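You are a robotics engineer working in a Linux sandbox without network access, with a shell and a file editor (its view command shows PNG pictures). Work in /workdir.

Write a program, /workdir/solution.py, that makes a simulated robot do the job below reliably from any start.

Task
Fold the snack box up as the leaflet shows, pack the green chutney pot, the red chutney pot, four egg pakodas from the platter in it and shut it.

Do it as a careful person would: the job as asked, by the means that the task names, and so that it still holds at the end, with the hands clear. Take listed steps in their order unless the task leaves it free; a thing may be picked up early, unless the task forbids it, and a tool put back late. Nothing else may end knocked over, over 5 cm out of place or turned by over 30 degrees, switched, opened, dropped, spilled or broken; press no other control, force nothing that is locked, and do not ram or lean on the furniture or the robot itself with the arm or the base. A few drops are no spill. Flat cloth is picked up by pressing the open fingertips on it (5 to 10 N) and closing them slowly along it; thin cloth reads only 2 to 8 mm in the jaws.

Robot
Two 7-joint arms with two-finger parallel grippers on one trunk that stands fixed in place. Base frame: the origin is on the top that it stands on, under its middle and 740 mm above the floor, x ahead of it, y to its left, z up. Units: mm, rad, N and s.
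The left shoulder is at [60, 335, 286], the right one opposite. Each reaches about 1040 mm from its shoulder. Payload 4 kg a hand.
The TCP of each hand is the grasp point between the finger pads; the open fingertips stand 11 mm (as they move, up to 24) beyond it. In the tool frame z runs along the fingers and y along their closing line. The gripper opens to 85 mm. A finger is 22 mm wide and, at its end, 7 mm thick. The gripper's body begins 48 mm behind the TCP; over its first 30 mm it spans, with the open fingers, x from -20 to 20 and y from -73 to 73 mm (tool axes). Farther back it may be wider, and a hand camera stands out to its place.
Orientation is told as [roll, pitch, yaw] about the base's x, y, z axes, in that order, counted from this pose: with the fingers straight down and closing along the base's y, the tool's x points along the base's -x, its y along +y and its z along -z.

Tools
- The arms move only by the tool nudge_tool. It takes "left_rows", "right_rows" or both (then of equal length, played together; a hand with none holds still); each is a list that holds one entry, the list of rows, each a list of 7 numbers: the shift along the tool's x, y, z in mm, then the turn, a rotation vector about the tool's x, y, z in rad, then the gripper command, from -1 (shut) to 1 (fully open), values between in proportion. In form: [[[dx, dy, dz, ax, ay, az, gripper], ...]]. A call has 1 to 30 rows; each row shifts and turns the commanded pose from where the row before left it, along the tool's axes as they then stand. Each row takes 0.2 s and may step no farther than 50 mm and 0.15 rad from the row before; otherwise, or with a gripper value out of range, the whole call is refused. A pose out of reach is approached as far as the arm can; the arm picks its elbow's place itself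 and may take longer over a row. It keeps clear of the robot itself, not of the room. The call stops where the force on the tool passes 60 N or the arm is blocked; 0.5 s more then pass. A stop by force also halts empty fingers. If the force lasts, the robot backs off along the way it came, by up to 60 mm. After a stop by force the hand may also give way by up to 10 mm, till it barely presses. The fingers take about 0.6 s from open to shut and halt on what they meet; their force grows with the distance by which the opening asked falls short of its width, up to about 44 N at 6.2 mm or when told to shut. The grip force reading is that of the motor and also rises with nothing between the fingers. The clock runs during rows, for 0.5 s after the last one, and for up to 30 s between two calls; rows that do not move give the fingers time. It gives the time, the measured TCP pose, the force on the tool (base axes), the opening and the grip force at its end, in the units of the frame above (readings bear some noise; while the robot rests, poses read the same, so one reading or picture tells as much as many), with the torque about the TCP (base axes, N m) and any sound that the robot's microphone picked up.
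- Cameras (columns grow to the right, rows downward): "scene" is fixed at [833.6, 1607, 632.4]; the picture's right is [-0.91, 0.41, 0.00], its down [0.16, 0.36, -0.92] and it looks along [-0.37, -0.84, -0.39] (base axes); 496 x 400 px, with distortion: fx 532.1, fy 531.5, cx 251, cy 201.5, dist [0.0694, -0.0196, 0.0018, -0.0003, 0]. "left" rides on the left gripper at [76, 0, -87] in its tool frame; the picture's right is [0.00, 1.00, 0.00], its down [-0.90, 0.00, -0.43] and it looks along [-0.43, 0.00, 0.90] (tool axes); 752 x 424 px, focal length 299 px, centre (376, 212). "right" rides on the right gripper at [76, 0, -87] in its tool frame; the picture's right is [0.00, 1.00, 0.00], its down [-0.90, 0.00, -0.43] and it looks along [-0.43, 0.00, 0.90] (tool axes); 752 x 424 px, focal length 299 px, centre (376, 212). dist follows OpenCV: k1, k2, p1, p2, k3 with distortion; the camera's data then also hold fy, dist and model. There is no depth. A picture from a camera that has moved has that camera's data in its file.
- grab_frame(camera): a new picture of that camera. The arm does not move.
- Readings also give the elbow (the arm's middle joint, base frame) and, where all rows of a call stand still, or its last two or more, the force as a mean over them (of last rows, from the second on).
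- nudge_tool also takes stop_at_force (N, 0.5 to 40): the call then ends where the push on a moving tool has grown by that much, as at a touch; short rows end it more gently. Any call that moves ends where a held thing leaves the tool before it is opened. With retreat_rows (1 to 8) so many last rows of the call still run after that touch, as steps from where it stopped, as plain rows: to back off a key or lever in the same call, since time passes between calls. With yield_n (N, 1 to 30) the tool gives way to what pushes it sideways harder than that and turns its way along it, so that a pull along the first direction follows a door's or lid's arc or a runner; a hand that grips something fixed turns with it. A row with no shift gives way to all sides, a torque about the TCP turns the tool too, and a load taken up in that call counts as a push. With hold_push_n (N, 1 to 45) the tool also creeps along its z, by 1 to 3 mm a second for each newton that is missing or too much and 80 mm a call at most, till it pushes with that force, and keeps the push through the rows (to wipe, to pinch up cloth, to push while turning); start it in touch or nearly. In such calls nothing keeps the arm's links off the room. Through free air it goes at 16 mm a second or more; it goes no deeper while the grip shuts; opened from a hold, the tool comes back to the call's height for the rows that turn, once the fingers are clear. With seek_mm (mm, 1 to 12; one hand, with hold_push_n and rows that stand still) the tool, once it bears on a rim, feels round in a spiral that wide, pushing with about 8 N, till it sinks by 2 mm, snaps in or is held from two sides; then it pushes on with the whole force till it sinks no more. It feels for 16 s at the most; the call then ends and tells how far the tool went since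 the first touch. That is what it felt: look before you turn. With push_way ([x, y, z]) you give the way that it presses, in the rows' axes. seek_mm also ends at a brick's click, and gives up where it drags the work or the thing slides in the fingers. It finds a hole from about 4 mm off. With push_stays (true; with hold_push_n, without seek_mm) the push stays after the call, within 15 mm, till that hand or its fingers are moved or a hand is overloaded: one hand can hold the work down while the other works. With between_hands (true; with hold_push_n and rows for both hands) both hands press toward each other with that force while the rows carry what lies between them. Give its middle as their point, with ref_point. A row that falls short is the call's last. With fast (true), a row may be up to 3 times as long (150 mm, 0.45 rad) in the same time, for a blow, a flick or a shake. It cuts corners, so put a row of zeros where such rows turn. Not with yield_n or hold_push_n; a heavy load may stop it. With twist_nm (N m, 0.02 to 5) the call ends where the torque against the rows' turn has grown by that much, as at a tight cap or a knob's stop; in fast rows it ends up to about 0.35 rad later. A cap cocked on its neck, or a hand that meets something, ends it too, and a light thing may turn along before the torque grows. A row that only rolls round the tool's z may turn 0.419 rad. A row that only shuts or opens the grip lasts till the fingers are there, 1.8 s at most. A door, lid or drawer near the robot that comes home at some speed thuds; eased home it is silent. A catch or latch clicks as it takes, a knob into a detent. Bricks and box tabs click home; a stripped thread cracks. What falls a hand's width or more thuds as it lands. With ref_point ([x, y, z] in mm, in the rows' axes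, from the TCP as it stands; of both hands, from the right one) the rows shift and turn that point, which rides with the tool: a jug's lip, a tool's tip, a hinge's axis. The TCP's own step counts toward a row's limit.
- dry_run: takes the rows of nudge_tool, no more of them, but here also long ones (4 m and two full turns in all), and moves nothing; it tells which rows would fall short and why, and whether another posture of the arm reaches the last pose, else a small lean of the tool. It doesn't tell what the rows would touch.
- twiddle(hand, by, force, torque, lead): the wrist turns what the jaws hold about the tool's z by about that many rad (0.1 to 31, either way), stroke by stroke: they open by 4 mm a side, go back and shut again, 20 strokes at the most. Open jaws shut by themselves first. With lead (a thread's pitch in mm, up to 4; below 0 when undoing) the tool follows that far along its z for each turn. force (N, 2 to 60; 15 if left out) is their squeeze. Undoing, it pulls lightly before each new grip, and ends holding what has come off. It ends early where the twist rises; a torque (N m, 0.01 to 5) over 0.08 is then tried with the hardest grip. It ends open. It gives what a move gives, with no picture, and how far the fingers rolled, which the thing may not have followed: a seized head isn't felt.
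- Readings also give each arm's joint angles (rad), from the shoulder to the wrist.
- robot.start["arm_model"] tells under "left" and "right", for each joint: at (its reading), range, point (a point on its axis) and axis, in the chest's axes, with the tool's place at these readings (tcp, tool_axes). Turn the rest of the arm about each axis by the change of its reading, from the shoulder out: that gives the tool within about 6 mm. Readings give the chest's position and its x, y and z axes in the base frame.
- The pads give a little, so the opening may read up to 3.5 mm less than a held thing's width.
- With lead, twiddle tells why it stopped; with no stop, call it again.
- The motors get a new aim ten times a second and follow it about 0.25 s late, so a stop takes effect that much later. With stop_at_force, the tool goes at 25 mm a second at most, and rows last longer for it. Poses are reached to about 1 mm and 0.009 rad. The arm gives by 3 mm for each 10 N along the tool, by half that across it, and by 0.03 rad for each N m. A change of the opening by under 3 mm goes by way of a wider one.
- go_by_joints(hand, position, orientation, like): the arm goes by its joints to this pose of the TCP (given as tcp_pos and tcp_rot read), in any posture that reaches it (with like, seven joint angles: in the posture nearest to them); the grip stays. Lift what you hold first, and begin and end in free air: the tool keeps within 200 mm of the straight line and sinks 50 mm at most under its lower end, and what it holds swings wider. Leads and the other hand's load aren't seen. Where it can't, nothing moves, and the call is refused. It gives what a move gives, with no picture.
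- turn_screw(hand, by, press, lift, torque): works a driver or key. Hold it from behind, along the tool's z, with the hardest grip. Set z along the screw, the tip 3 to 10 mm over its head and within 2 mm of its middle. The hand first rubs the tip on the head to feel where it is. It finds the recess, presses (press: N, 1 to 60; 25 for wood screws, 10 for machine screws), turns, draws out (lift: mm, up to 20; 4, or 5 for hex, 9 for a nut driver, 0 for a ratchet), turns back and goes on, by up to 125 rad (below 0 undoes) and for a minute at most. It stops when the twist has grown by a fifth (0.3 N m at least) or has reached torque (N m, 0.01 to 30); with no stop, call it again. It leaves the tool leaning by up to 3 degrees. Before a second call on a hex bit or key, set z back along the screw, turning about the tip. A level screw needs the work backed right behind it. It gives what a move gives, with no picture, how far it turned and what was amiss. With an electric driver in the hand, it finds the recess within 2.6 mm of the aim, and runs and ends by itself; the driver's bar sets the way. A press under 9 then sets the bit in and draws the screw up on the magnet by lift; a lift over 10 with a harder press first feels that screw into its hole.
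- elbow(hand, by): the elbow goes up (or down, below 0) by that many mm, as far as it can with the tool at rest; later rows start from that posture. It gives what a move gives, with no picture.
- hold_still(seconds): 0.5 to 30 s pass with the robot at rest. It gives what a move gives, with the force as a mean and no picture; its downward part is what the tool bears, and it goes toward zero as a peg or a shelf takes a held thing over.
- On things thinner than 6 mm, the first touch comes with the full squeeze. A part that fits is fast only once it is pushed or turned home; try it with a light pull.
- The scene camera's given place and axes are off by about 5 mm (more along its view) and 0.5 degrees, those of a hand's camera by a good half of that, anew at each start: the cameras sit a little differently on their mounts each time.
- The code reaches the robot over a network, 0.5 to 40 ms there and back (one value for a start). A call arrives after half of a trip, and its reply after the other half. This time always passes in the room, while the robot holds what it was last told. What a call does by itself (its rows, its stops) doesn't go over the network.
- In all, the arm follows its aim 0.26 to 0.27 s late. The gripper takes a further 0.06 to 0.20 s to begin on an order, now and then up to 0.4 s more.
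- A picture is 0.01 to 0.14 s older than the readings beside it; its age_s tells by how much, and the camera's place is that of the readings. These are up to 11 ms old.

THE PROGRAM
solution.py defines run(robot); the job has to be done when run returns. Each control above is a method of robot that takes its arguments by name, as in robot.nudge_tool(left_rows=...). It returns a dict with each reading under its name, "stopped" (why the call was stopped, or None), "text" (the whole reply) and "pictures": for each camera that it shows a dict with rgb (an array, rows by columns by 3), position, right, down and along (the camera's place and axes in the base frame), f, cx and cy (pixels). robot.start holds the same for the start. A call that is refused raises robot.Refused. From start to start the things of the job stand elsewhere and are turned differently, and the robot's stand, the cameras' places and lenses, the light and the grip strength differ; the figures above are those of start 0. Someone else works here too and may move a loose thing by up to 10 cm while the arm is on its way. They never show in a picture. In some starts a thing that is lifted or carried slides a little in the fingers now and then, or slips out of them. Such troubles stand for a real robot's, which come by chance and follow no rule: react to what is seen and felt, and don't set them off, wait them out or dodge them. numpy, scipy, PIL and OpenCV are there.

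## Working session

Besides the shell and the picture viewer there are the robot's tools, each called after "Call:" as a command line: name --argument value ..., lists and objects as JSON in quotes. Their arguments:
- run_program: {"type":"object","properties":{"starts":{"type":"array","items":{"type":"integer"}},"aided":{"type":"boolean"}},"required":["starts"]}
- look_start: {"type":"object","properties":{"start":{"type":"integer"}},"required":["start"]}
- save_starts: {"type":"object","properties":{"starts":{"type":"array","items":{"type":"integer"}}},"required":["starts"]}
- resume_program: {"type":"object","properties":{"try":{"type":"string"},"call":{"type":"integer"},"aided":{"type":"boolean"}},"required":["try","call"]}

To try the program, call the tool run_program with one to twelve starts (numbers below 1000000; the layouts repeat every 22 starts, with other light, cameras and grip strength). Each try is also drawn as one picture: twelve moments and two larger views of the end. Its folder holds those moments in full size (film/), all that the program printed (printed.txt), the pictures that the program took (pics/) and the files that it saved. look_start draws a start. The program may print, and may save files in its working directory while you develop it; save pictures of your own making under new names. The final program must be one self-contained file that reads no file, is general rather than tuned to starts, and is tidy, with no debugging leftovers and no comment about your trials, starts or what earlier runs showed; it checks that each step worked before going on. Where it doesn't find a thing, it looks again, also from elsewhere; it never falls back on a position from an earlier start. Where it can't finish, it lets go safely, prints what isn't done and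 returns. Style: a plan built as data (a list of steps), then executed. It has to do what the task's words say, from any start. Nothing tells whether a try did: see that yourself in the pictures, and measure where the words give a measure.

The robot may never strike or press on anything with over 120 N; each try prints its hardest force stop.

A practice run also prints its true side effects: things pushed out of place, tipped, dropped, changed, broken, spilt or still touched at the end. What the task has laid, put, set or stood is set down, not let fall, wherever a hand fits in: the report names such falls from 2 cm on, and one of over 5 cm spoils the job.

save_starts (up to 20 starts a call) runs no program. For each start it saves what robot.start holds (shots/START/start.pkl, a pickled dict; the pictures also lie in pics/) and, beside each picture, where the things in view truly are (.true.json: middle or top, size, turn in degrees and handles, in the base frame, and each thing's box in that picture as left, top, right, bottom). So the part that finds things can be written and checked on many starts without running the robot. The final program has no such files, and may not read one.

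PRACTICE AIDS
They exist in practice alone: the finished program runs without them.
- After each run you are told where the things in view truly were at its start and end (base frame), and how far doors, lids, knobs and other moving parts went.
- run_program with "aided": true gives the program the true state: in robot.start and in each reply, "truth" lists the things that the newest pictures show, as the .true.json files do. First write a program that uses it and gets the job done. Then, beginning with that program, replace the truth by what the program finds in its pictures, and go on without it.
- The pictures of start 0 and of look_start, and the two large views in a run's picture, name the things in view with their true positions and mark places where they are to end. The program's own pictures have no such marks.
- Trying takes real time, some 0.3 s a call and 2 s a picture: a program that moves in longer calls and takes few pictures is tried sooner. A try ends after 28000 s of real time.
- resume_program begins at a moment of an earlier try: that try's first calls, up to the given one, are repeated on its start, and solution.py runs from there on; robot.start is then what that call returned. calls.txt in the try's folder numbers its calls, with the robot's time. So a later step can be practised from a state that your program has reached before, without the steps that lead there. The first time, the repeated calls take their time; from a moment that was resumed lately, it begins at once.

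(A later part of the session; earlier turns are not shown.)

```bash
cd /workdir && cat dev/parts/c_motion.py dev/parts/d_slide.py dev/parts/e_sight.py dev/parts/f_steps.py
```

```text
# ---------------------------------------------------------------- moving the arms

DOWN_POSE = np.diag([-1.0, 1, -1])


class Arms:
    """Sends rows to the robot and keeps track of what each hand was last told."""

    def __init__(self, robot):
        self.robot = robot
        self.reading = dict(robot.start)
        self.aim = {hand: self.tool(hand) for hand in HANDS}
        self.opening = {hand: min(self.reading[f'{hand}_opening'], FULL_OPENING) for hand in HANDS}
        self.pressing, self.heard = {}, []

    def tool(self, hand):
        axes = Rotation.from_euler('xyz', self.reading[f'{hand}_tcp_rot']).as_matrix() @ DOWN_POSE
        return pose(self.reading[f'{hand}_tcp_pos'], axes)

    def force(self, hand):
        return np.array(self.reading[f'{hand}_ft_force'])

    def width(self, hand):
        return self.reading[f'{hand}_opening']

    def squeeze(self, hand):
        return self.reading[f'{hand}_finger_force']

    def note(self, reply):
        self.reading.update(reply)
        self.heard += re.findall(r'\w+', reply.get('heard') or '')
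        return reply

    def play(self, paths, openings=None, stride=40.0, swing=0.14, carrying=False, **options):
        """Leads the hands through equally many poses each; returns why the robot stopped, if it did. Card that
        comes off the fingers ends the move only if something is being carried."""
        count = len(next(iter(paths.values())))
        openings = {hand: np.broadcast_to((openings or {}).get(hand, self.opening[hand]), count) for hand in paths}
        moment, hitches = 0, 0
        while moment < count:
            rows, aims, moments = self.make_rows(paths, openings, moment, stride, swing)
            reply = self.note(self.robot.nudge_tool(**{f'{hand}_rows': [rows[hand]] for hand in paths}, **options))
            stopped = reply['stopped']
            for hand in paths:
                self.aim[hand] = self.tool(hand) if stopped else aims[hand]
                self.opening[hand] = (rows[hand][-1][6] + 1) / 2 * FULL_OPENING
            if not stopped:
                moment = moments[-1]
            elif 'left the tool' in stopped and not carrying and hitches < 6:
                moment, hitches = moments[int(re.search(r'row (\d+)', stopped).group(1)) - 1], hitches + 1
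            else:
                return stopped
        return None

    def make_rows(self, paths, openings, moment, stride, swing):
        """One call's rows from a moment of the paths on, the aims they end at and the moment due at each row."""
        rows, aims, moments = {hand: [] for hand in paths}, {hand: self.aim[hand] for hand in paths}, [moment]
        while moment < len(next(iter(paths.values()))) and len(moments) <= 30:
            steps = {hand: np.linalg.inv(aims[hand]) @ path[moment] for hand, path in paths.items()}
            turns = {hand: Rotation.from_matrix(step[:3, :3]).as_rotvec() for hand, step in steps.items()}
            parts = 1 + int(max(max(np.linalg.norm(steps[hand][:3, 3]) / stride, np.linalg.norm(turns[hand]) / swing)
                                for hand in paths))
            for hand in paths:
                shift, twist = steps[hand][:3, 3] / parts, turns[hand] / parts
                grip = float(2 * openings[hand][moment] / FULL_OPENING - 1)
                rows[hand].append([*shift.tolist(), *twist.tolist(), grip])
                aims[hand] = aims[hand] @ pose(shift, Rotation.from_rotvec(twist).as_matrix())
            moment += parts == 1
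            moments.append(moment)
        return rows, aims, moments

    def follow(self, paths, openings=None, **options):
        stopped = self.play(paths, openings, **options)
        if stopped:
            raise Trouble(f'the arm stopped: {stopped}')

    def grip(self, hand, opening):
        self.follow({hand: [self.aim[hand]] * 4}, {hand: opening})

    def grasp(self, hand):
        """Shuts the fingers round a piece of food, no harder than it takes to carry it."""
        for opening in (42.5, 38, 34, 30, 24):
            self.grip(hand, opening)
            if self.squeeze(hand) > 11:
                return
        raise Trouble('the fingers have found no food')

    def set_down(self, hand, put):
        """Lowers a piece till it stands, lets go of it and lifts the hand."""
        self.follow({hand: [shifted(put, rise * UP) for rise in (40, 16)]}, carrying=True)
        self.play({hand: [shifted(put, rise * UP) for rise in (10, 5, 2, -1, -4)]}, stop_at_force=2.5, carrying=True)
        self.settle()
        self.follow({hand: [shifted(self.aim[hand], rise * UP) for rise in (0, 0, 0, 0, 20, 72)]},
                    {hand: self.width(hand) + 10})

    def press(self, hand, force):
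        """Presses straight down and keeps the push up till the hand is moved."""
        axes = self.tool(hand)[:3, :3]
        row = [0.0] * 6 + [2 * self.opening[hand] / FULL_OPENING - 1]
        self.note(self.robot.nudge_tool(**{f'{hand}_rows': [[row] * 5]}, hold_push_n=float(force), push_stays=True,
                                        push_way=(axes.T @ unit(give(axes, -UP))).tolist()))

    def wait(self, seconds):
        self.note(self.robot.hold_still(seconds=float(seconds)))

    def settle(self):
        """Takes the poses that free hands have reached as their aims."""
        for hand in HANDS:
            if hand not in self.pressing:
                self.aim[hand] = self.tool(hand)

    def raise_elbow(self, hand, tool):
        """Goes to a pose by the joints, into the elbow-up posture that the planning assumes. An upper arm that
        starts bent backward stays so, since it might meet a shelf on its way through the upright."""
        now = self.reading[f'{hand}_joint angles']
        backward = now[1] < 0
        ELBOW_SWIVEL[hand] = 78.0 * np.sign(now[2]) * JOINT_SIGNS[hand][2] * -1 if backward else 0.0
        posture = posture_for(hand, tool)[0]
        elbow = arm_spheres(hand, posture)[2] - SHOULDER[hand]
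        swing, lift = np.arctan2(elbow[1], elbow[0]), np.arccos(elbow[2] / UPPER_ARM)
        like = np.r_[swing, lift, 0, sum(elbow_angles(posture[2])), posture[3:]] * JOINT_SIGNS[hand]
        if backward:
            like[:3] = like[0] + np.copysign(np.pi, now[0]), -lift, np.copysign(1.75, now[2])
        angles = Rotation.from_matrix(tool[:3, :3] @ DOWN_POSE).as_euler('xyz')
        self.note(self.robot.go_by_joints(hand=hand, position=tool[:3, 3].tolist(), orientation=angles.tolist(),
                                          like=like.tolist()))
        self.settle()


def travel_time(hand, start, tools):
    """A rough time in s from one pose to others."""
    change = abs(posture_for(hand, tools)[0] - posture_for(hand, start)[0])
    return (change * [2, 2, 0.004, 1, 1, 0.8]).max(-1)


class NoWay(Trouble):
    """The hands cannot get there."""


def plan_route(room, box, angles, starts, goals, openings, rng, carrying):
    """Paths for the hands from their starts to their goals that keep clear of everything."""
    to_box = np.linalg.inv(box)
    moving = [hand for hand in HANDS if hand in goals]

    def gaps(tools):
        bodies, found = [], []
        for hand in HANDS:
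            free, body = room.freedom(hand, tools[hand], hand_spheres(openings[hand]))
            bodies.append(body)
            if hand in moving:
                found += [free, card_gap(carry(to_box, body), BODY_RADII, angles) - 4,
                          (body[..., 2] - BODY_RADII).min(-1) - 20]
                if carrying:
                    found.append(card_gap(carry(to_box @ tools[hand], 13 * UP[None]), 22, angles))
        return np.array([*found, sphere_gap(bodies[0], BODY_RADII, bodies[1], BODY_RADII) - 8])

    def through(stations):
        tools = {hand: [] for hand in HANDS}
        for start, end in zip(stations, stations[1:]):
            ends = {hand: posture_for(hand, np.array([start[hand], end[hand]]))[0] for hand in HANDS}
            count = int(max(max(travel_time(hand, start[hand], end[hand]) / 0.2,
                                np.linalg.norm(end[hand][:3, 3] - start[hand][:3, 3]) / 55) for hand in HANDS)) + 1
            for hand in HANDS:
                tools[hand] += list(tool_for(hand, np.linspace(*ends[hand], 2 * count + 1)[1:]))
        return {hand: np.array(path) for hand, path in tools.items()}

    goals = {**starts, **goals}
    needed = np.minimum(gaps({hand: np.array([starts[hand], goals[hand]]) for hand in HANDS}).min(-1) - 3, 0)
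    routes = []
    for attempt in range(400):
        if routes and attempt > routes[0][0] + 12:
            break
        size = min(attempt / 40, 1) + 0.3
        stations = [starts]
        offsets = {hand: size * np.r_[rng.normal(0, 80, 2), rng.uniform(0, 200)] for hand in moving}
        for part in [(), (0.5,), (0, 1)][0 if attempt == 0 else 1 + attempt % 2]:
            station = dict(starts)
            for hand in moving:
                ends = posture_for(hand, np.array([starts[hand], goals[hand]]))[0]
                station[hand] = shifted(tool_for(hand, ends[0] + part * (ends[1] - ends[0])), offsets[hand])
            stations.append(station)
        tools = through([*stations, goals])
        if (gaps(tools).min(-1) >= needed).all():
            routes.append((attempt, {hand: tools[hand][1::2] for hand in moving}))
            if attempt == 0:
                break
    if not routes:
        raise NoWay('there is no free way for the hands')
    return min((route for _, route in routes), key=lambda route: len(route[moving[0]]))


# ---------------------------------------------------------------- sliding the box to a better place

CELL = np.array([20.0, 20.0, 6.0])      # x, y and heading
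CELL_RANGE = np.array([19, 19, 35])
CELL_COST = np.array([0.25, 0.25, 0.3])
GRIP_COST = 7.0


class Slides:
    """The places to which the box can be slid from where it is, with what it costs and the way there."""

    def __init__(self, room, box, angles, depth):
        self.room, self.grips = room, sliding_grips(angles, depth)
        points = card_points(angles)
        raised = (points[:, 2] > 6) | (abs(points[:, :2]) < 92).all(1)
        self.flat, self.raised = points[~raised], points[raised]
        self.weight = np.array([[-20, -30, 0], [-20, 30, 0], [-20 if angles.get('back wall') else -100, 0, 0]])
        self.slack = min(0, self.card_gap(box) - 1)

        cells = np.stack(np.meshgrid(*(np.arange(-n, n + 1) for n in CELL_RANGE), indexing='ij'), -1)
        coords = flat_place(box) + cells * CELL
        near = room.on_table(flat_pose(*np.moveaxis(coords, -1, 0))[..., None, :3, 3]) > -60
        gaps = np.full(near.shape, -99.0)
        gaps[near] = np.concatenate([self.card_gap(flat_pose(*part.T))
                                     for part in np.array_split(coords[near], 40)])
        free = gaps > self.slack
        self.coords, self.gaps = coords[free], gaps[free]
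        self.places = flat_pose(*self.coords.T)
        count = len(self.coords)
        index = np.full(np.add(free.shape, 1), -1)
        index[:-1, :-1, :-1][free] = np.arange(count)
        stands = room.on_table(carry(self.places, self.weight)) > 10
        stands[index[tuple(CELL_RANGE)]] = True

        self.holds = list(product(HANDS, range(len(self.grips.costs))))
        edges = []
        for layer, (hand, grip) in enumerate(self.holds, 1):
            spare = self.hand_room(hand, grip, self.places)
            held = np.r_[spare > 0, False]
            toll = 1 + np.clip(1 - np.minimum(spare, self.gaps) / 15, 0, 1) * 4
            for axis in range(3):
                beside = np.roll(index, -1, axis)[:-1, :-1, :-1][free]
                nodes = np.flatnonzero(held[:-1] & held[beside])
                edges.append([layer * count + nodes, layer * count + beside[nodes],
                              CELL_COST[axis] * np.maximum(toll[nodes], toll[beside[nodes]])])
            nodes = np.flatnonzero(held[:-1] & stands)
            edges.append([nodes, layer * count + nodes, (GRIP_COST + self.grips.costs[grip]) / 2 + 0 * nodes])
        starts, ends, costs = (np.concatenate(part) for part in zip(*edges))
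        graph = sparse.csr_matrix((costs, (starts, ends)), shape=[count * (len(self.holds) + 1)] * 2)
        costs, self.previous = csgraph.dijkstra(graph, False, index[tuple(CELL_RANGE)], True)
        self.costs = costs[:count]

    def card_gap(self, places):
        return self.room.card_room(places, self.flat, self.raised) - 9

    def hand_room(self, hand, grip, places):
        tools = places @ self.grips.keys[grip, -1]
        spans = np.linalg.norm(tools[:, :3, 3] - WRIST * tools[:, :3, 2] - SHOULDER[hand], axis=-1)
        spare = np.minimum(spans - 250, 726 - spans)
        spare[spare > 0] = self.room.freedom(hand, tools[spare > 0], self.grips.spheres[-1])[0]
        return spare - 3

    def best_for(self, strokes, tries=260):
        """The place that suits the first stroke, and the ones after it as well as can be."""
        nodes = np.flatnonzero(np.isfinite(self.costs) & (self.gaps > 0))
        nodes = nodes[strokes[0].promise(self.room, self.places[nodes]) > -12] if len(nodes) else nodes
        if not len(nodes):
            return None

        def worth(scores):
            return scores[0] + sum(0.7 ** n * np.maximum(score, -25) for n, score in enumerate(scores[1:], 1))

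        bounds = worth([stroke.promise(self.room, self.places[nodes]) for stroke in strokes])
        bounds -= 0.3 * self.costs[nodes]
        found, beat = None, -np.inf
        for _ in range(tries):
            at = bounds.argmax()
            if bounds[at] <= beat + 2:
                break
            node, scores = nodes[at], []
            for stroke in strokes:
                pick = stroke.best(self.room, self.places[node])
                scores.append(pick.score if pick and pick.room > 0 else -99)
                if scores[0] == -99:
                    break
            value = worth(scores) - 0.3 * self.costs[node]
            if scores[0] > -99 and value > beat:
                found, beat = node, value
            apart = np.linalg.norm((self.coords[nodes] - self.coords[node]) / CELL * [1, 1, 0.6], axis=1)
            bounds -= np.clip(bounds[at] - value, 0, 30) * 0.6 * np.exp(-(apart / 2) ** 2)
            bounds[at] = -np.inf
        return found

    def legs_to(self, node):
        """For each grip on the way to a place: the hand, the grip's poses and the places that the box passes."""
        chain = [node]
        while self.previous[chain[-1]] >= 0:
            chain.append(self.previous[chain[-1]])
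        legs = []
        for layer, states in groupby(chain[::-1], lambda state: state // len(self.coords)):
            nodes = np.array(list(states)) % len(self.coords)
            if layer:
                hand, grip = self.holds[layer - 1]
                legs.append((hand, self.grips.paths[grip], self.straighten(hand, grip, self.coords[nodes])))
        return legs

    def straighten(self, hand, grip, corners):
        def line(start, end):
            return np.linspace(start, end, int(np.abs((end - start) / CELL).max() * 2) + 2)[1:]

        def spare(coords):
            places = flat_pose(*coords.T)
            return min(self.card_gap(places).min(), self.hand_room(hand, grip, places).min(), 12)

        way, at = [corners[:1]], 0
        while at < len(corners) - 1:
            to = next((to for to in range(len(corners) - 1, at + 1, -1)
                       if spare(line(corners[at], corners[to])) > spare(corners[at:to + 1]) - 3), at + 1)
            way.append(line(corners[at], corners[to]))
            at = to
        return flat_pose(*np.vstack(way).T)


# ---------------------------------------------------------------- pictures

CAMERA_AT = np.array([76.0, 0, -87])
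CAMERA_AXES = np.array([[0, 1, 0], [-0.903, 0, -0.43], [-0.43, 0, 0.903]]).T


class Picture:
    """A picture without distortion or colour cast, and where it was taken from."""

    def __init__(self, camera, shot):
        self.camera = camera
        self.given = pose(shot['position'], Rotation.from_matrix(
            np.column_stack([shot['right'], shot['down'], shot['along']])).as_matrix())
        self.place = self.given
        self.lens = np.array([[shot['f'], 0, shot['cx']], [0, shot.get('fy', shot['f']), shot['cy']], [0, 0, 1.0]])
        rgb = np.asarray(shot['rgb'], np.float32)
        self.size = np.array(rgb.shape[1::-1])
        if shot.get('dist') is not None:
            maps = cv2.initUndistortRectifyMap(self.lens, np.array(shot['dist'], float), None, self.lens,
                                               tuple(self.size), cv2.CV_32FC1)
            rgb = cv2.remap(rgb, *maps, cv2.INTER_LINEAR)
        self.rgb = rgb

    def project(self, points):
        """Pixels of points in the base frame; those behind the camera land far outside."""
        local = (points - self.place[:3, 3]) @ self.place[:3, :3]
        return local[..., :2] / np.maximum(local[..., 2:], 1.0) * self.lens.diagonal()[:2] + self.lens[:2, 2]


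CAMERA_POSE = pose(CAMERA_AT, Rotation.from_matrix(CAMERA_AXES).as_matrix())
HALF_VIEW = np.array([1.2, 0.67])       # tangents of a hand camera's half angles of view, less a margin


def viewpoints(hand, target, distances):
    """Tool poses from which the camera sees a point beside the fingers, and what speaks against each."""
    toward = SHOULDER[hand] - target
    azimuth, tools, costs = np.degrees(np.arctan2(toward[1], toward[0])), [], []
    for distance, (lean, side), roll in product(distances, [(0, 0), *product((16, 30), range(0, 360, 60))], range(0, 360, 30)):
        sight = leaning(lean, azimuth + side, level(roll))
        axes = sight @ turn(V, 5)
        tools.append(pose(target - distance * sight[:, 2] - axes @ CAMERA_AT, axes))
        costs.append(0.12 * lean + 0.01 * distance)
    return np.array(tools), np.array(costs)


def hidden(eyes, points, centres, radii):
    """Whether spheres [..., m, 3] stand between cameras [..., 3] and points [n, 3]."""
    rays, centres = points - eyes[..., None, :], centres - eyes[..., None, :]
    lengths = np.linalg.norm(rays, axis=-1, keepdims=True)
    along = (rays / lengths) @ np.swapaxes(centres, -1, -2)
    return (((centres ** 2).sum(-1)[..., None, :] - along ** 2 < radii ** 2) & (along > 0) & (along < lengths)).any(-1)


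def share_in_view(tools, points, opening, other_arm):
    cameras = tools @ CAMERA_POSE
    local = carry(np.linalg.inv(cameras), points)
    framed = (abs(local[..., :2]) < HALF_VIEW * local[..., 2:]).all(-1)
    eyes = cameras[:, :3, 3]
    framed &= ~hidden(eyes, points, carry(tools, hand_spheres(opening)[:11]), HAND_RADII[:11] + 3)
    framed &= ~hidden(eyes, points, np.vstack([other_arm, STAND[:, :3]]), np.r_[BODY_RADII, STAND[:, 3]])
    return framed.mean(-1)


# ---------------------------------------------------------------- the steps

FRONT_EARS = {'left front ear', 'right front ear'}
SLOTS = np.array([(u, v, CARD) for u in (-53, -3, 46) for v in (-34, 34)])     # where the food is set


def underlay(*names):
    """Points that must lie on the table for work on these panels."""
    outlines = [PANELS[name].outline for name in names]
    return np.vstack([outline.mean(0) + 0.7 * (outline - outline.mean(0)) for outline in outlines])


def swept(name, states):
    return np.vstack([card_points(angles, family(name)) for angles in states])


def flap_stroke(name, corners, states, held, force, places, **more):
    work = flap_choices(name, corners, places).clear_of(states, family(name) | FRONT_EARS)
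    return Stroke(work, holding_choices(held).clear_of(states), force, np.cross(PANELS[name].out, UP),
                  sweep=swept(name, states[:1]), support=underlay(held, name), **more)


def fold_stroke(name, angles, until, dwell):
    held = 'lid' if PANELS[name].parent == 'lid' else 'floor'
    places = (-20, 0, 20) if held == 'lid' else (-50, -25, 0, 25, 50)
    states = [angles, {**angles, name: 90}, {**angles, name: min(until, 150)}]
    corners = folding_corners(PANELS[name].width, angles.get(name, 0), until)
    return flap_stroke(name, corners, states, held, 38, places, peak=-5, dwell=dwell)


def ear_stroke(name, angles):
    states = [{**angles, name: angle} for angle in (angles.get(name, 0), 20, 90)]
    work = ear_choices(name, angles, 142, 84 if 'front' in name else 90).clear_of(states, {name, PANELS[name].parent})
    return Stroke(work, holding_choices().clear_of(states), 20, peak=-6, dwell=8, sweep=swept(name, states))


def front_stroke(name, angles):
    states = [angles, {**angles, name: 90}]
    return flap_stroke(name, front_corners(), states, 'floor', 35, (-40, -20, 0, 20, 40), peak=-6, dwell=8)


def lock_stroke(name, angles):
    front = family(name) | FRONT_EARS
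    return Stroke(roll_choices().clear_of([angles], front), locking_choices().clear_of([angles], front), 25)


def raise_stroke(name, angles):
    states = [{**angles, name: wall, 'lid': lid} for wall, lid in ((0, 0), (45, -5), (90, -10))]
    return Stroke(raising_choices(), holding_choices().clear_of(states), 25, peak=-7, dwell=8,
                  sweep=swept(name, states))


def shut_stroke(name, angles):
    work = shutting_choices()
    states = [{**angles, 'back wall': wall, name: 0} for wall in (20, 50)]
    return Stroke(work, tucking_choices(len(work.openings)), 20, dwell=8, sweep=swept(name, states))


@dataclass
class Fold:
    """A step of the folding. It has worked if its panel then stands between the angles low and high."""
    title: str
    panel: str
    maker: object           # (panel, angles) -> Stroke
    action: str             # the method of Job that plays the stroke
    low: float
    usual: float
    high: float
    others: dict = field(default_factory=dict)      # the angles at which it usually leaves other panels

    def after(self, angles):
        return {**angles, **self.others, self.panel: self.usual}

    def done(self, angles):
        return self.low <= angles.get(self.panel, 0) <= self.high


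@dataclass
class Pack:
    """A piece of food to be set in the box."""
    title: str
    kind: str
    slot: int


def side_wall(side):
    ears = {f'{side} {end} ear': -44 for end in ('front', 'back')}
    return Fold(f'raise the {side} wall', f'{side} wall', partial(fold_stroke, until=163, dwell=8), 'perform',
                84, 96, 110, ears)


def ear(side, end):
    return Fold(f'turn the {side} {end} ear in', f'{side} {end} ear', ear_stroke, 'perform', 50, 80, 120,
                {f'{side} wall': 89})


def wing(side):
    return Fold(f'crease the {side} wing', f'{side} wing', partial(fold_stroke, until=150, dwell=8), 'perform',
                84, 88, 100)


# The steps of one entry may be done in any order.
PLAN = [
    [side_wall('left'), side_wall('right')],
    [ear('left', 'front'), ear('right', 'front')],
    [Fold('crease the inner wall', 'inner wall', partial(fold_stroke, until=160, dwell=0), 'perform', 66, 81, 110)],
    [Fold('raise the front wall', 'front wall', front_stroke, 'perform', 40, 54, 95)],
    [Fold('roll the inner wall down till its tabs click', 'front wall', lock_stroke, 'lock', 82, 90, 98,
          {'wall top': 85, 'inner wall': 95, 'left front ear': 90, 'right front ear': 90, 'left wall': 89,
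           'right wall': 89})],
    [ear('left', 'back'), ear('right', 'back'), wing('left'), wing('right'),
     Fold("crease the lid's flap", 'lid flap', partial(fold_stroke, until=100, dwell=4), 'perform', 42, 54, 74)],
    [Fold('raise the back wall', 'back wall', raise_stroke, 'perform', 18, 33, 60, {'lid': -3})],
    [Pack('pack the green chutney pot', 'green', 0)],
    [Pack('pack the red chutney pot', 'red', 1)],
    *([Pack(f'pack egg pakoda {count} of 4', 'pakoda', 1 + count)] for count in (1, 2, 3, 4)),
    [Fold('shut the lid with its flaps inside', 'lid', shut_stroke, 'shut', 86, 91, 98,
          {'back wall': 90, 'lid flap': 90, 'left back ear': 90, 'right back ear': 90})],
]
```

```bash
cd /workdir && cat dev/parts/g_job.py; cat dev/fake.py dev/lib.py
```

```text
# ---------------------------------------------------------------- the job

CARRY_HEIGHT = 70.0     # how high the food is lifted on its way
FOOD_OPENING = 64.0
ATTEMPTS = 4


def hovering(tool, opening):
    """The pose straight above, with the fingertips over the walls."""
    tip = tool[2, 3] + fingertip(opening) * tool[2, 2] - tip_reach(tool[:3, :3], UP, opening)
    return shifted(tool, max(0, HOVER - tip) * UP)


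def displacement(first, second):
    """How far the corners of the box's floor lie apart at two places."""
    corners = PANELS['floor'].outline
    return np.linalg.norm(carry(first, corners) - carry(second, corners), axis=1).max()


class Job:
    def __init__(self, robot):
        self.arms = Arms(robot)
        self.eyes = Eyes(robot, self.arms)
        self.rng = np.random.default_rng(0)
        self.room = self.box = None
        self.angles, self.packed = {}, {}
        self.todo = [list(steps) for steps in PLAN]

    # ---- getting about

    def travel(self, goals, openings=None, carrying=False):
        arms = self.arms
        arms.settle()
        starts = {hand: arms.tool(hand) for hand in HANDS}
        openings = {**arms.opening, **(openings or {})}
        widest = {hand: max(openings[hand], arms.opening[hand]) for hand in HANDS}
        route = plan_route(self.room, self.box, self.angles, starts, goals, widest, self.rng, carrying)
        if carrying:
            arms.follow(route, openings, carrying=True)
        else:
            arms.follow(route, openings, stride=75, swing=0.3, fast=True)

    def let_go(self):
        """Lifts a hand that holds the box down."""
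        arms = self.arms
        for hand, seat in list(arms.pressing.items()):
            del arms.pressing[hand]
            goal = shifted(hovering(shifted(seat, 14 * UP), arms.opening[hand]), 8 * UP)
            for path in ([shifted(seat, 14 * UP), goal], [goal]):
                arms.settle()
                if arms.tool(hand)[2, 3] < goal[2, 3] - 8:
                    arms.follow({hand: path})

    def back_off(self):
        """Opens fingers that pinch something and lifts both hands off the work."""
        arms = self.arms
        for hand in HANDS:
            if hand not in arms.pressing:
                arms.settle()
                if arms.width(hand) > 1.2 and arms.squeeze(hand) > 4:
                    arms.play({hand: [arms.aim[hand]] * 4}, {hand: min(max(34, arms.width(hand) + 12), FULL_OPENING)})
                arms.play({hand: [hovering(shifted(arms.aim[hand], -15 * UP), arms.opening[hand]) + pose(15 * UP) - np.eye(4)]})
        self.let_go()

    def make_way(self, worker, tools):
        """A goal for the idle hand, if it would be in the way of the other one at these poses."""
        arms, idle = self.arms, other(worker)
        bodies = self.room.freedom(worker, tools, hand_spheres(FULL_OPENING))[1].reshape(-1, 3)
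        radii = np.tile(BODY_RADII, len(tools))
        toward = self.box[:3, 3] - SHOULDER[idle]
        azimuths = np.degrees(np.arctan2(toward[1], toward[0])) + np.sign(SHOULDER[idle][1]) * np.arange(-10, 101, 10)
        spots = np.array([arms.tool(idle)] + [
            pose(SHOULDER[idle] * [1, 1, 0] + reach * level(azimuth) + height * UP, tool_axes(-UP, level(azimuth + roll)))
            for azimuth, reach, height, roll in product(azimuths, range(300, 630, 80), (180, 260, 340), (-70, 0, 70))])
        free, body = self.room.freedom(idle, spots, hand_spheres(arms.opening[idle]))
        apart = sphere_gap(body, BODY_RADII, bodies, radii)
        apart = np.minimum(apart, card_gap(carry(np.linalg.inv(self.box), body), BODY_RADII, self.angles) + 15)
        if apart[0] > 25 and spots[0, 2, 3] > 110:
            return {}
        inside = np.minimum(self.room.on_table(spots[:, None, :3, 3]) + 150, -self.room.depth(spots[:, :3, 3]))
        scores = np.minimum(np.min([free, apart - 25, inside], 0), 15) - 3 * travel_time(idle, spots[0], spots)
        return {idle: spots[1 + scores[1:].argmax()]}

    # ---- looking

    def go_and_view(self, points, hands=HANDS, distances=(280, 350), unlike=()):
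        """Takes a free hand to where its camera sees some points well, and tells which hand it is. Views like
        those of the camera poses in unlike count for less."""
        arms, options = self.arms, []
        for hand in (hand for hand in hands if hand not in arms.pressing):
            tools, costs = viewpoints(hand, points.mean(0), distances)
            free, body = self.room.freedom(hand, tools, hand_spheres(arms.opening[hand]))
            rest = self.room.freedom(other(hand), arms.tool(other(hand)), hand_spheres(arms.width(other(hand))))[1]
            free = np.min([free, sphere_gap(body, BODY_RADII, rest, BODY_RADII) - 10,
                           card_gap(carry(np.linalg.inv(self.box), body), BODY_RADII, self.angles) - 10], 0)
            shares = share_in_view(tools, points, arms.opening[hand], rest)
            scores = 30 * shares - costs - travel_time(hand, arms.tool(hand), tools) + 0.3 * np.minimum(free, 12)
            for camera in unlike:
                scores -= 4 * np.maximum((tools @ CAMERA_POSE)[:, :3, 0] @ camera[:3, 0] + 1, 0) ** 2
            options += [(score, hand, tool) for score, tool in zip(scores[free > 2], tools[free > 2])]
        for _, hand, tool in sorted(options, key=lambda option: -option[0])[:6]:
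            try:
                self.travel({hand: tool})
                return hand
            except NoWay:
                continue
        raise Trouble('no hand can get a view of the work')

    def inspect(self, panels=()):
        """Looks at the box from above, to find its place and the angles of some of its panels."""
        shown = set().union({'floor'}, *(family(name) | {PANELS[name].parent} for name in panels))
        if not panels or 'lid' in shown and 'back wall' in shown:
            shown = set(PANELS)
        views = []
        for attempt in range(ATTEMPTS):
            points = carry(self.box, card_points(self.angles, sorted(shown), 45))
            hand = self.go_and_view(points, distances=(280, 350) if attempt == 0 else (400, 470), unlike=views)
            views.append(self.arms.tool(hand) @ CAMERA_POSE)
            found = self.eyes.find_box([hand, 'scene'], self.room, self.box, self.angles, panels, attempt > 0)
            if found:
                self.box, self.angles = found
                return
            self.let_go()
        raise Trouble('the box is not to be seen')

    def glance(self):
        """Makes sure from where the hands hover that the box has not been moved."""
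        place = self.eyes.track_box(self.room, self.box, self.angles)
        if place is None or displacement(place, self.box) > 12:
            raise Trouble('the box is not where it was')
        self.box = place

    # ---- sliding the box

    def slide(self, hand, grip, places):
        """Pinches a wall and leads the box through some places."""
        arms = self.arms
        self.let_go()
        goals = {hand: hovering(self.box @ grip[0], PINCH_OPENING), **self.make_way(hand, places[::3] @ grip[1])}
        self.travel(goals, {hand: PINCH_OPENING})
        self.glance()
        arms.follow({hand: self.box @ grip[[0, 1, 1]]})
        arms.grip(hand, 0)
        if not 1 < arms.width(hand) < 14:
            raise Trouble('the fingers have missed the wall')
        try:
            arms.follow({hand: shifted(places[1:], 1.5 * UP) @ grip[1]}, carrying=True)
        finally:
            self.box = flat_pose(*flat_place(arms.tool(hand) @ np.linalg.inv(grip[1])))
        arms.follow({hand: self.box @ grip[[1, 1, 1, 1, 0]]}, {hand: [0, 18, 18, 18, 18]})

    def move_for(self, strokes):
        """Slides the box to where the hands have room for the first stroke, and if it can be for the next ones."""
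        slides = Slides(self.room, self.box, self.angles, 18 if self.packed else 26)
        node = slides.best_for(strokes)
        if node is None:
            raise Trouble('there is no place for the box where the hands have room')
        for leg in slides.legs_to(node):
            self.slide(*leg)
            self.inspect()

    def stroke_for(self, step, angles):
        if isinstance(step, Fold):
            return step.maker(step.panel, angles)
        spots = carry(self.room.platter, np.array(list(product((-40, 40), (-80, 80), [25]))))
        tools = np.array([[pose(spot, leaning(lean, azimuth, level(azimuth + 90))) for spot in spots]
                          for lean, azimuth in product((0, 20), range(0, 360, 30))])
        bare = replace(self.room, platter_height=-99)
        reach = {hand: bare.freedom(hand, tools, hand_spheres(FOOD_OPENING))[0].max(0).min() for hand in HANDS}
        return Stroke(packing_choices(SLOTS), hands=[hand for hand in HANDS if reach[hand] >= min(0, max(reach.values()))])

    def strokes_ahead(self, step):
        """The strokes for a step and for the next ones, as the box will stand by then."""
        steps = [step] + [later for steps in self.todo for later in steps if later is not step]
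        steps = [now for before, now in zip([None] + steps, steps) if not isinstance(before, Pack) or isinstance(now, Fold)]
        angles, strokes = self.angles, []
        for later in steps[:5]:
            strokes.append(self.stroke_for(later, angles))
            angles = later.after(angles) if isinstance(later, Fold) else angles
        return strokes

    def room_for(self, step):
        pick = self.stroke_for(step, self.angles).best(self.room, self.box, self.effort)
        return (pick.room > 1, pick.score) if pick else (False, -np.inf)

    # ---- strokes

    def effort(self, hand, tools):
        """What it costs to get to some poses; a hand that presses there already is best left."""
        seat = self.arms.pressing.get(hand, self.arms.tool(hand))
        stays = abs(tools - seat)[:, :3].max(1) @ [40, 40, 40, 1] < 6
        return np.where(stays, -3, 1.5 * travel_time(hand, seat, tools))

    def hold_down(self, hand, seat, force):
        arms = self.arms
        if hand not in arms.pressing:
            arms.settle()
            arms.follow({hand: [shifted(seat, rise * UP) for rise in (12, 4, -2)]})
            arms.pressing[hand] = seat
        if abs(arms.force(hand)[2] - force) > 0.15 * force:
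            arms.press(hand, force)
        if arms.force(hand)[2] < 0.6 * force:
            raise Trouble('the holding hand finds nothing to press on')

    def begin(self, stroke):
        """Takes the hands to a stroke and holds the box down; gives the working hand and both hands' paths."""
        pick = stroke.best(self.room, self.box, self.effort)
        if pick is None or pick.room < -6:
            raise Trouble('the hands have no room there')
        worker, holder = pick.hand, other(pick.hand)
        work, hold = stroke.work.paths[pick.work], stroke.hold.paths[pick.hold]
        openings = {worker: stroke.work.openings[0]}
        goals = {worker: hovering(self.box @ work[0], openings[worker])}
        if holder in self.arms.pressing and self.effort(holder, self.box @ hold[:1])[0] < 0:
            self.travel(goals, openings)
        else:
            self.let_go()
            openings[holder] = stroke.hold.openings[0]
            self.travel({**goals, holder: hovering(self.box @ hold[0], openings[holder])}, openings)
            self.glance()
        self.hold_down(holder, self.box @ hold[0], stroke.force)
        return worker, self.box @ work, self.box @ hold

    def perform(self, stroke):
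        """Plays a stroke up to its peak, lets the crease set there and plays the rest."""
        (hand, path, _), openings = self.begin(stroke), stroke.work.openings
        self.arms.follow({hand: path[:stroke.peak]}, {hand: openings[:stroke.peak]})
        if not openings.any():
            self.push_home(hand)
        if stroke.dwell:
            self.arms.wait(stroke.dwell)
        self.arms.follow({hand: path[stroke.peak:]}, {hand: openings[stroke.peak:]})

    def push_home(self, hand):
        """Makes up for the arm's give, till the fingertip stands where it was sent."""
        arms, tip = self.arms, fingertip(0) * UP[None]
        wanted = carry(arms.aim[hand], tip)[0]
        for _ in range(3):
            missing = wanted - carry(arms.tool(hand), tip)[0]
            if np.linalg.norm(missing) < 1.8 or np.linalg.norm(arms.force(hand)) > 28:
                break
            arms.follow({hand: [shifted(arms.aim[hand], 1.3 * missing)]})

    def lock(self, stroke):
        """Rolls the inner wall down and presses on it, while the fingers sweep its tabs to their slots."""
        arms = self.arms
        fork, path, holds = self.begin(stroke)
        presser = other(fork)
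        arms.heard.clear()
        arms.follow({fork: path}, {fork: stroke.work.openings})
        self.let_go()
        self.travel({presser: shifted(holds[-1], 22 * UP)})
        self.hold_down(presser, holds[-1], 37)
        for opening in (7.5, 4, 15, 6, 0, 15, 5, 15, 0, 15):
            if arms.heard.count('click') < 2:
                arms.grip(fork, opening)
        arms.grip(fork, 34)
        self.let_go()
        arms.follow({fork: [shifted(path[-1], rise * UP) for rise in (20, 56)]})
        if arms.heard.count('click') < 2:
            raise Trouble('the tabs have not clicked')

    def shut(self, stroke):
        """Leads the lid over and presses it home; the other hand holds the box, then tucks the flap in."""
        arms = self.arms
        pusher, path, tucks = self.begin(stroke)
        tucker, handover = other(pusher), len(path) - len(TUCKING) - 3
        arms.follow({pusher: path[:handover]})
        del arms.pressing[tucker]
        arms.settle()
        arms.follow({tucker: [shifted(arms.tool(tucker), 24 * UP)]})
        arms.settle()
        arms.follow({pusher: path[handover:-3], tucker: tucks[handover:-3]}, stride=12)
        arms.wait(stroke.dwell)
        arms.follow({pusher: path[-3:]})

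    def fold(self, step):
        getattr(self, step.action)(self.stroke_for(step, self.angles))
        self.angles = step.after(self.angles)
        self.inspect([step.panel])
        if not step.done(self.angles):
            raise Trouble(f'the {step.panel} stands at {self.angles[step.panel]:.0f} degrees')

    # ---- the food

    def find_food(self, kind):
        """Where a piece of a kind stands that is not yet packed."""
        views = []
        for attempt in range(ATTEMPTS):
            corners = carry(self.room.platter, np.array(list(product((-1, 0, 1), (-1, 0, 1), [1]))) * PLATTER)
            hand = self.go_and_view(corners, distances=(280, 350) if attempt == 0 else (420, 490), unlike=views)
            views.append(self.arms.tool(hand) @ CAMERA_POSE)
            self.room, pieces = self.eyes.find_food(hand, self.room, self.box)
            for index, (what, foot) in enumerate(pieces):
                if what == kind:
                    return foot, np.array([spot for _, spot in pieces[:index] + pieces[index + 1:]]).reshape(-1, 3)
        raise Trouble(f'no {kind} piece is to be seen')

    def food_grips(self, foot, neighbours, slot):
        """The hand, and its poses for taking a piece of food and for setting it down at a slot in the box."""
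        ways, options = packing_choices(SLOTS[[slot]]), []
        bare = replace(self.room, platter_height=-99)
        stands = np.array([pose(foot, turn(UP, azimuth)) @ pose(-SLOTS[slot]) for azimuth in range(0, 360, 10)])
        puts, takes = self.box @ ways.keys, stands @ ways.keys
        for hand in HANDS:
            free, body = bare.freedom(hand, takes, hand_spheres(FOOD_OPENING))
            free = np.min([free, card_gap(carry(np.linalg.inv(self.box), body), BODY_RADII, self.angles) + 8], 0)
            if len(neighbours):
                free = np.minimum(free, sphere_gap(body[..., :10, :], HAND_RADII[:10], neighbours + 13 * UP, 14))
            free = np.minimum(np.minimum(free, bare.freedom(hand, puts, ways.spheres)[0]), 15)
            scores = (free + 3 * np.minimum(free, 0) - ways.costs[:, None] - travel_time(hand, puts, takes)
                      - travel_time(hand, self.arms.tool(hand), takes))
            way, stand = np.unravel_index(scores.argmax(), scores.shape)
            options.append((scores.max(), free[way, stand], hand, takes[way, stand], puts[way, 0]))
        _, free, hand, take, put = max(options, key=lambda option: option[0])
        if free < -8:
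            raise Trouble('the food is out of reach')
        return hand, take, put

    def pack(self, step):
        arms = self.arms
        self.let_go()
        foot, neighbours = self.find_food(step.kind)
        hand, take, put = self.food_grips(foot, neighbours, step.slot)
        self.travel({hand: shifted(take, CARRY_HEIGHT * UP), **self.make_way(hand, np.array([take, put]))},
                    {hand: FOOD_OPENING})
        take = shifted(take, self.eyes.track_food(hand, step.kind, foot) - foot)
        arms.follow({hand: [shifted(take, rise * UP) for rise in (45, 20, 0, 0)]})
        arms.grasp(hand)
        arms.follow({hand: [shifted(take, rise * UP) for rise in (8, 30, CARRY_HEIGHT)]}, carrying=True)
        self.travel({hand: shifted(put, CARRY_HEIGHT * UP)}, carrying=True)
        planned = self.box
        self.glance()
        arms.set_down(hand, self.box @ np.linalg.inv(planned) @ put)
        self.packed[step.slot] = step.kind

    # ---- the whole of it

    def do(self, step):
        """Does a step, with further attempts if it fails."""
        for attempt in range(ATTEMPTS):
            try:
                if attempt:
                    self.back_off()
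                    self.inspect([step.panel] if isinstance(step, Fold) else [])
                if not self.room_for(step)[0]:
                    self.move_for(self.strokes_ahead(step))
                return self.fold(step) if isinstance(step, Fold) else self.pack(step)
            except Trouble as trouble:
                print(f'{step.title}: {trouble}')
        raise Trouble(f'could not {step.title}')

    def work(self):
        while self.todo:
            steps = self.todo[0]
            step = max(steps, key=self.room_for) if len(steps) > 1 else steps[0]
            self.do(step)
            steps.remove(step)
            if not steps:
                self.todo.pop(0)
"""kinematic stand-in: planning only"""
exec(open('/workdir/dev/lib.py').read())
class Fake:
    def __init__(s,n):
        s.start=pickle.load(open(f'/workdir/shots/{n%22}/start.pkl','rb')); s.r={k:v for k,v in s.start.items() if k!='pictures'}; s.r['stopped']=None; s.t=0; s.calls=0
        s.T={h:pose(s.r[h+'_tcp_pos'],Rotation.from_euler('xyz',s.r[h+'_tcp_rot']).as_matrix()@DOWN_POSE) for h in HANDS}
    def reply(s):
        for h in HANDS: s.r[h+'_tcp_pos']=s.T[h][:3,3].copy(); s.r[h+'_tcp_rot']=Rotation.from_matrix(s.T[h][:3,:3]@DOWN_POSE).as_euler('xyz')
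        s.calls+=1; s.r['heard']='click'; return dict(s.r)
    def nudge_tool(s,**k):
        for h in HANDS:
            if h+'_rows' in k:
                rows=k[h+'_rows'][0]
                for r in rows: s.T[h]=s.T[h]@pose(r[:3],Rotation.from_rotvec(r[3:6]).as_matrix())
                w=(r[6]+1)*42.5; s.r[h+'_opening']=max(w,3) ; s.r[h+'_finger_force']=20 if w<43 else 0; s.r[h+'_ft_force']=[0,0,k.get('hold_push_n',0)]
        s.t+=0.2*len(rows)+0.5; return s.reply()
    def hold_still(s,seconds): s.t+=seconds; return s.reply()
    def go_by_joints(s,hand,position,orientation,like): s.T[hand]=pose(position,Rotation.from_euler('xyz',orientation).as_matrix()@DOWN_POSE); return s.reply()
class Eyes:
    def __init__(s,robot,arms): s.left=[('green',(-39,78)),('red',(39,78))]+[('pakoda',p) for p in product((-39,39),(-82,-6))]
    def find_box(s,cams,room,box,angles,panels,wide): return box,angles
    def track_box(s,room,box,angles): return box
    def find_food(s,hand,room,box): return room,[(k,carry(room.platter,np.array([[*p,12.]]))[0]) for k,p in s.left]
    def track_food(s,hand,kind,foot): s.left.remove(next(x for x in s.left if x[0]==kind)); return foot
def trial(n,seed=0):
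    rb=Fake(n); ELBOW_SWIVEL.update(left=0.,right=0.); j=Job(rb); j.box,j.room=world(n); out=[]; t0=time.time()
    if seed:
        g=np.random.default_rng(seed*100+n)
        for _ in range(200):
            b=shifted(j.box,g.uniform(40,100)*level(g.uniform(0,360))); pts=card_points({})
            if j.room.card_room(b,pts,pts[:0])>0 and j.room.on_table(carry(b,PANELS['floor'].outline))>-30: j.box=b; break
    if rb.start['right_joint angles'][1]<0: j.arms.raise_elbow('right',pose(SHOULDER['right']*[1,1,0]+500*level(75)+330*UP,tool_axes(-UP,level(75))))
    do,sl=j.do,j.slide
    def do2(step): do(step); out.append(''.join(w[0] for w in getattr(step,'panel','p').split()))
    def sl2(h,g,p): sl(h,g,p); out.append(f"[{h[0].upper()}{','.join(str(round(x)) for x in flat_place(j.box))}]")
    j.do,j.slide=do2,sl2
    try: j.work(); res='ok'
    except Trouble as e: res=f'FAIL {e}'
    print(n,res,f'sim {rb.t:.0f}s cpu {time.time()-t0:.0f}s',' '.join(out),flush=True)
if __name__=='__main__':
    for a in sys.argv[1:]: trial(*map(int,a.split(':')))
import glob,pickle,json,time,sys,os
_src=''.join(open(f).read() for f in sorted(glob.glob('/workdir/dev/parts/*.py')))
open('/tmp/built_%d.py'%os.getuid(),'w').write(_src)
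exec(compile(_src,'/tmp/built_%d.py'%os.getuid(),'exec'))
np.set_printoptions(precision=1,suppress=True,linewidth=200)
def truths(n):
    T={}
    for f in glob.glob(f'/workdir/shots/{n}/pics/*.true.json'):
        for x in json.load(open(f))['things']: T[x['name']]=x
    return T
def tpose(x,dy=0): return flat_pose(*x['centre'][:2],x['yaw']+dy)
def layouts():
    out={}
    for f in glob.glob('/workdir/shots/*/pics/*.true.json'):
        for x in json.load(open(f))['things']: out.setdefault(int(f.split('/')[3])%22,{})[x['name']]=x
    out[1].setdefault('snack box leaflet',{'centre':[-190,200,0],'yaw':93}); out[13].setdefault('snack box leaflet',{'centre':[460,130,0],'yaw':-130})
    return out
def true_table(n):
    r=np.sqrt(.5); n%=22
    if n==1: return np.array([[1,0,-310],[-1,0,-470],[0,-1,-452],[0,1,-900.]])
    if n==4: return np.array([[1,0,-700],[-1,0,-62],[0,1,-428],[0,-1,-900.]])
    if n==9: return np.array([[1,0,-650],[-1,0,-122],[0,1,-376],[0,-1,-900.]])
    return np.array([[-r,r,-275],[r,-r,-480],[r,r,-940],[-r,-r,-200.]])
def world(n):
    T=layouts()[n%22]; box=tpose(T['snack box'],-90); l=tpose(T['snack box leaflet']); p=tpose(T['platter'])
    return box,Room(l,p,true_table(n))
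```

```bash
cd /workdir && cat dev/aid.py; cat solution.py | head -30
```

```text
exec(open('/workdir/dev/lib.py').read())
T0=time.time()
class Spy:
    """logs calls"""
    def __init__(s,robot): s.r=robot; s.start=robot.start; s.Refused=robot.Refused; s.job=None; s.n=0; s.quiet=False; s.truth={}; s.np=0
    def __getattr__(s,k):
        f=getattr(s.r,k)
        def g(**kw):
            r=f(**kw); s.n+=1
            if k=='grab_frame':
                s.np+=1; p=r['pictures'][kw['camera']]
                cv2.imwrite(f"p{s.np:02d}_{kw['camera']}.png",p['rgb'][:,:,::-1]); pickle.dump({**p,'truth':r.get('truth'),'reading':{a:b for a,b in r.items() if a not in('pictures','truth')}},open(f"p{s.np:02d}_{kw['camera']}.pkl",'wb'))
                t=r.get('truth') or []; s.seen=t['things'] if isinstance(t,dict) else t
                for x in s.seen: s.truth[x['name']]=x
            elif k!='dry_run':
                pickle.dump({a:b for a,b in r.items() if a!='pictures'},open('log.pkl','ab'))
                odd=[l[:140] for l in r['text'].split('\n') if l and not l.startswith(('left_','right_','clock','chest','left joints','right joints','stopped'))]
                if not s.quiet or odd or r['stopped']:
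                    o=f"#{s.n} t{r['clock']:.0f}"
                    B=s.job.box if s.job is not None and s.job.box is not None else np.eye(4)
                    for h in HANDS:
                        if h+'_rows' in kw or kw.get('hand')==h or k=='hold_still' or (s.job and h in s.job.arms.pressing):
                            R=Rotation.from_euler('xyz',r[h+'_tcp_rot']).as_matrix()@DOWN_POSE
                            tp=carry(np.linalg.inv(B),(np.array(r[h+'_tcp_pos'])+R[:,2]*fingertip(r[h+'_opening']))[None])[0]
                            F=B[:3,:3].T@r[h+'_ft_force']
                            o+=f" | {h[0].upper()} {tp[0]:.0f},{tp[1]:.0f},{tp[2]:.0f} F{F[0]:.0f},{F[1]:.0f},{F[2]:.0f} w{r[h+'_opening']:.0f} de{np.linalg.norm(arm_spheres(h,posture_for(h,pose(r[h+'_tcp_pos'],R))[0])[2]-r[h+'_elbow']):.0f}"
                    print(o,(r['stopped'] or '')[:100],*odd)
            return r
        return g
def truth_box(spy):
    """box pose from hinge pivots and axes"""
    b=spy.truth['snack box']; M=tpose(b,-90); A=[np.zeros(2)]; Bp=[b['centre'][:2]]
    ang=truth_angles(spy); F=panel_frames(ang)
    for x in spy.seen:
        n=x['name'][10:].replace('side','wall').replace('lid wing','wing').replace('lid front flap','lid flap')
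        if n in('left wall','right wall','front wall','back wall','lid','lid flap','inner wall') and 'pivot' in x:
            A.append(carry(F[n],PANELS[n].hinge[None])[0,:2]); Bp.append(x['pivot'][:2])
    A=np.array(A); Bp=np.array(Bp,float)
    if len(A)>2 and np.abs(carry(M,np.c_[A,0*A[:,0]])[:,:2]-Bp).max()<8:
        a=A-A.mean(0); c=Bp-Bp.mean(0); h=np.degrees(np.arctan2((a[:,0]*c[:,1]-a[:,1]*c[:,0]).sum(),(a*c).sum()))
        t=Bp.mean(0)-turn(UP,h)[:2,:2]@A.mean(0); M=flat_pose(*t,h)
    return M
def truth_angles(spy):
    return {k[10:].replace('side','wall').replace('lid wing','wing').replace('lid front flap','lid flap'):x['now'] for k,x in spy.truth.items() if 'now' in x}
def start_job(robot,n):
    spy=Spy(robot)
    spy.extra=0
    if 'left_tcp_pos' not in robot.start or 'right_tcp_pos' not in robot.start: spy.start=spy.hold_still(seconds=0.5); spy.extra=1
    ELBOW_SWIVEL['right']=-78. if spy.start['right_joint angles'][1]<0 and n%22 not in(1,4,9) else 0.
    j=Job(spy); spy.job=j; j.box,j.room=world(n)
    return j,spy
def peek(j,cam,tag=''):
    spy=j.robot; spy.grab_frame(camera=cam); old=j.box
    if any(x['name']=='snack box' for x in spy.seen): j.box=truth_box(spy)
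    d=np.linalg.inv(old)@j.box; a=truth_angles(spy); ch={k:round(v) for k,v in a.items() if abs(v-j.angles.get(k,0))>1.5}
    j.angles.update(a)
    keep(j)
    if getattr(spy,"mute",0): return
    print(f'>> {tag} #{spy.n} moved {d[0,3]:.1f},{d[1,3]:.1f},{heading_of(d):.1f} tilt',spy.truth.get('snack box',{}).get('tilt'),ch,f'[{time.time()-T0:.0f}s]')
def home(j):
    for h in HANDS:
        t=j.arms.tool(h); p=t[:3,3].copy(); d=p-SHOULDER[h]; az=np.degrees(np.arctan2(d[1],d[0]))
        if h=='right':
            j.arms.follow({h:[shifted(t,[-40,40,330-p[2]])]}); az=75; p=SHOULDER[h]+500*level(az); p[2]=330
        j.arms.raise_elbow(h,pose(p,tool_axes(-UP,level(az))))

def restore(j,run,call):
    """state from an earlier run's pickled job state"""
    st=pickle.load(open(f'/workdir/runs/{run}/state_{call}.pkl','rb'))
    j.box,j.angles=st['box'],st['angles']; a=j.arms; a.aim,a.opening,a.pressing=st['aim'],st['opening'],st['pressing']; ELBOW_SWIVEL.update(st['swivel']); j.robot.truth=st['truth']; j.robot.n=call+j.robot.extra
    for k,v in st.get('more',{}).items(): setattr(j,k,v)
def keep(j):
    a=j.arms; pickle.dump(dict(box=j.box,angles=j.angles,aim=a.aim,opening=a.opening,pressing=a.pressing,swivel=dict(ELBOW_SWIVEL),truth=j.robot.truth),open(f'state_{j.robot.n}.pkl','wb'))
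def stepwise(j,stroke,cuts,cam='scene'):
    pick=j.get_ready(stroke)
    if stroke.hold: j.hold_down(stroke,pick)
    hand,path,op=pick.hand,j.box@stroke.work.paths[pick.work],stroke.work.openings
    for a,b in zip([0]+cuts,cuts+[len(path)]):
        s=j.arms.play({hand:path[a:b]},{hand:op[a:b]}); peek(j,cam if cam!='hand' else hand,f'upto {b}')
    return pick
def brief(j,names=('front wall','wall top','inner wall','left wall','right wall','left front ear','right front ear')):
    vis={x['name'] for x in j.robot.seen}
    print('',' '.join(f"{''.join(w[0] for w in n.split())}={j.angles.get(n,0):.1f}" for n in names))
def free_stance(j,hand,point,stances,opening=0):
    a=j.arms; best=None
    for ax in stances:
        T=j.box@tip_pose(np.array(point,float)+tip_reach(ax,UP)*UP,ax,opening)
        f,b=j.room.freedom(hand,T,hand_spheres(opening)); f2,b2=j.room.freedom(other(hand),a.tool(other(hand)),hand_spheres(a.width(other(hand))))
        g=min(f,sphere_gap(b,BODY_RADII,b2,BODY_RADII),15)-travel_time(hand,a.tool(hand),T)
        if best is None or g>best[0]: best=(g,T)
    return best[1]

LID=('left back ear','right back ear','back wall','lid','left wing','right wing','lid flap','left wall','right wall')
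def look(j,tag='',names=LID,cam='scene'):
    old=j.box; j.robot.mute=1; peek(j,cam); d=np.linalg.inv(old)@j.box
    vis={x['name'][10:].replace('side','wall').replace('lid wing','wing').replace('lid front flap','lid flap') for x in j.robot.seen}
    print(f"@{j.robot.n} {tag} d{d[0,3]:.0f},{d[1,3]:.0f},{heading_of(d):.1f} tilt{j.robot.truth.get('snack box',{}).get('tilt')}",' '.join(f"{''.join(w[0] for w in n.split()) if n!='left wing' and n!='right wing' else n[0]+'wg'}={j.angles.get(n,0):.0f}" for n in names if n in vis))
exec(open('/workdir/dev/aid.py').read())
FRONT=('front wall','wall top','inner wall','left wall','right wall','left front ear','right front ear')
def run(robot):
    j,spy=start_job(robot,8); restore(j,'027_start8',67); a=j.arms; spy.quiet=1
    A=dict(j.angles); B={**A,'inner wall':80}; C={**B,'front wall':52,'wall top':30}
    S=[fold_stroke('inner wall',A,160,'floor',(-40,-20,0,20,40)),front_stroke(B),lock_stroke(C)]
    for i,st in enumerate(S):
        p=st.best(j.room,j.box); print(p)
        if p is None or p.room<3:
            j.move_for(S[i:]); j.travel(j.make_way('right',j.arms.tool('left')[None])) if 0 else 0; look(j,'moved',FRONT); look(j,'moved',FRONT,'left')
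        if i==2: spy.quiet=0
        (j.lock if i==2 else j.perform)(st); look(j,'done',FRONT)
```

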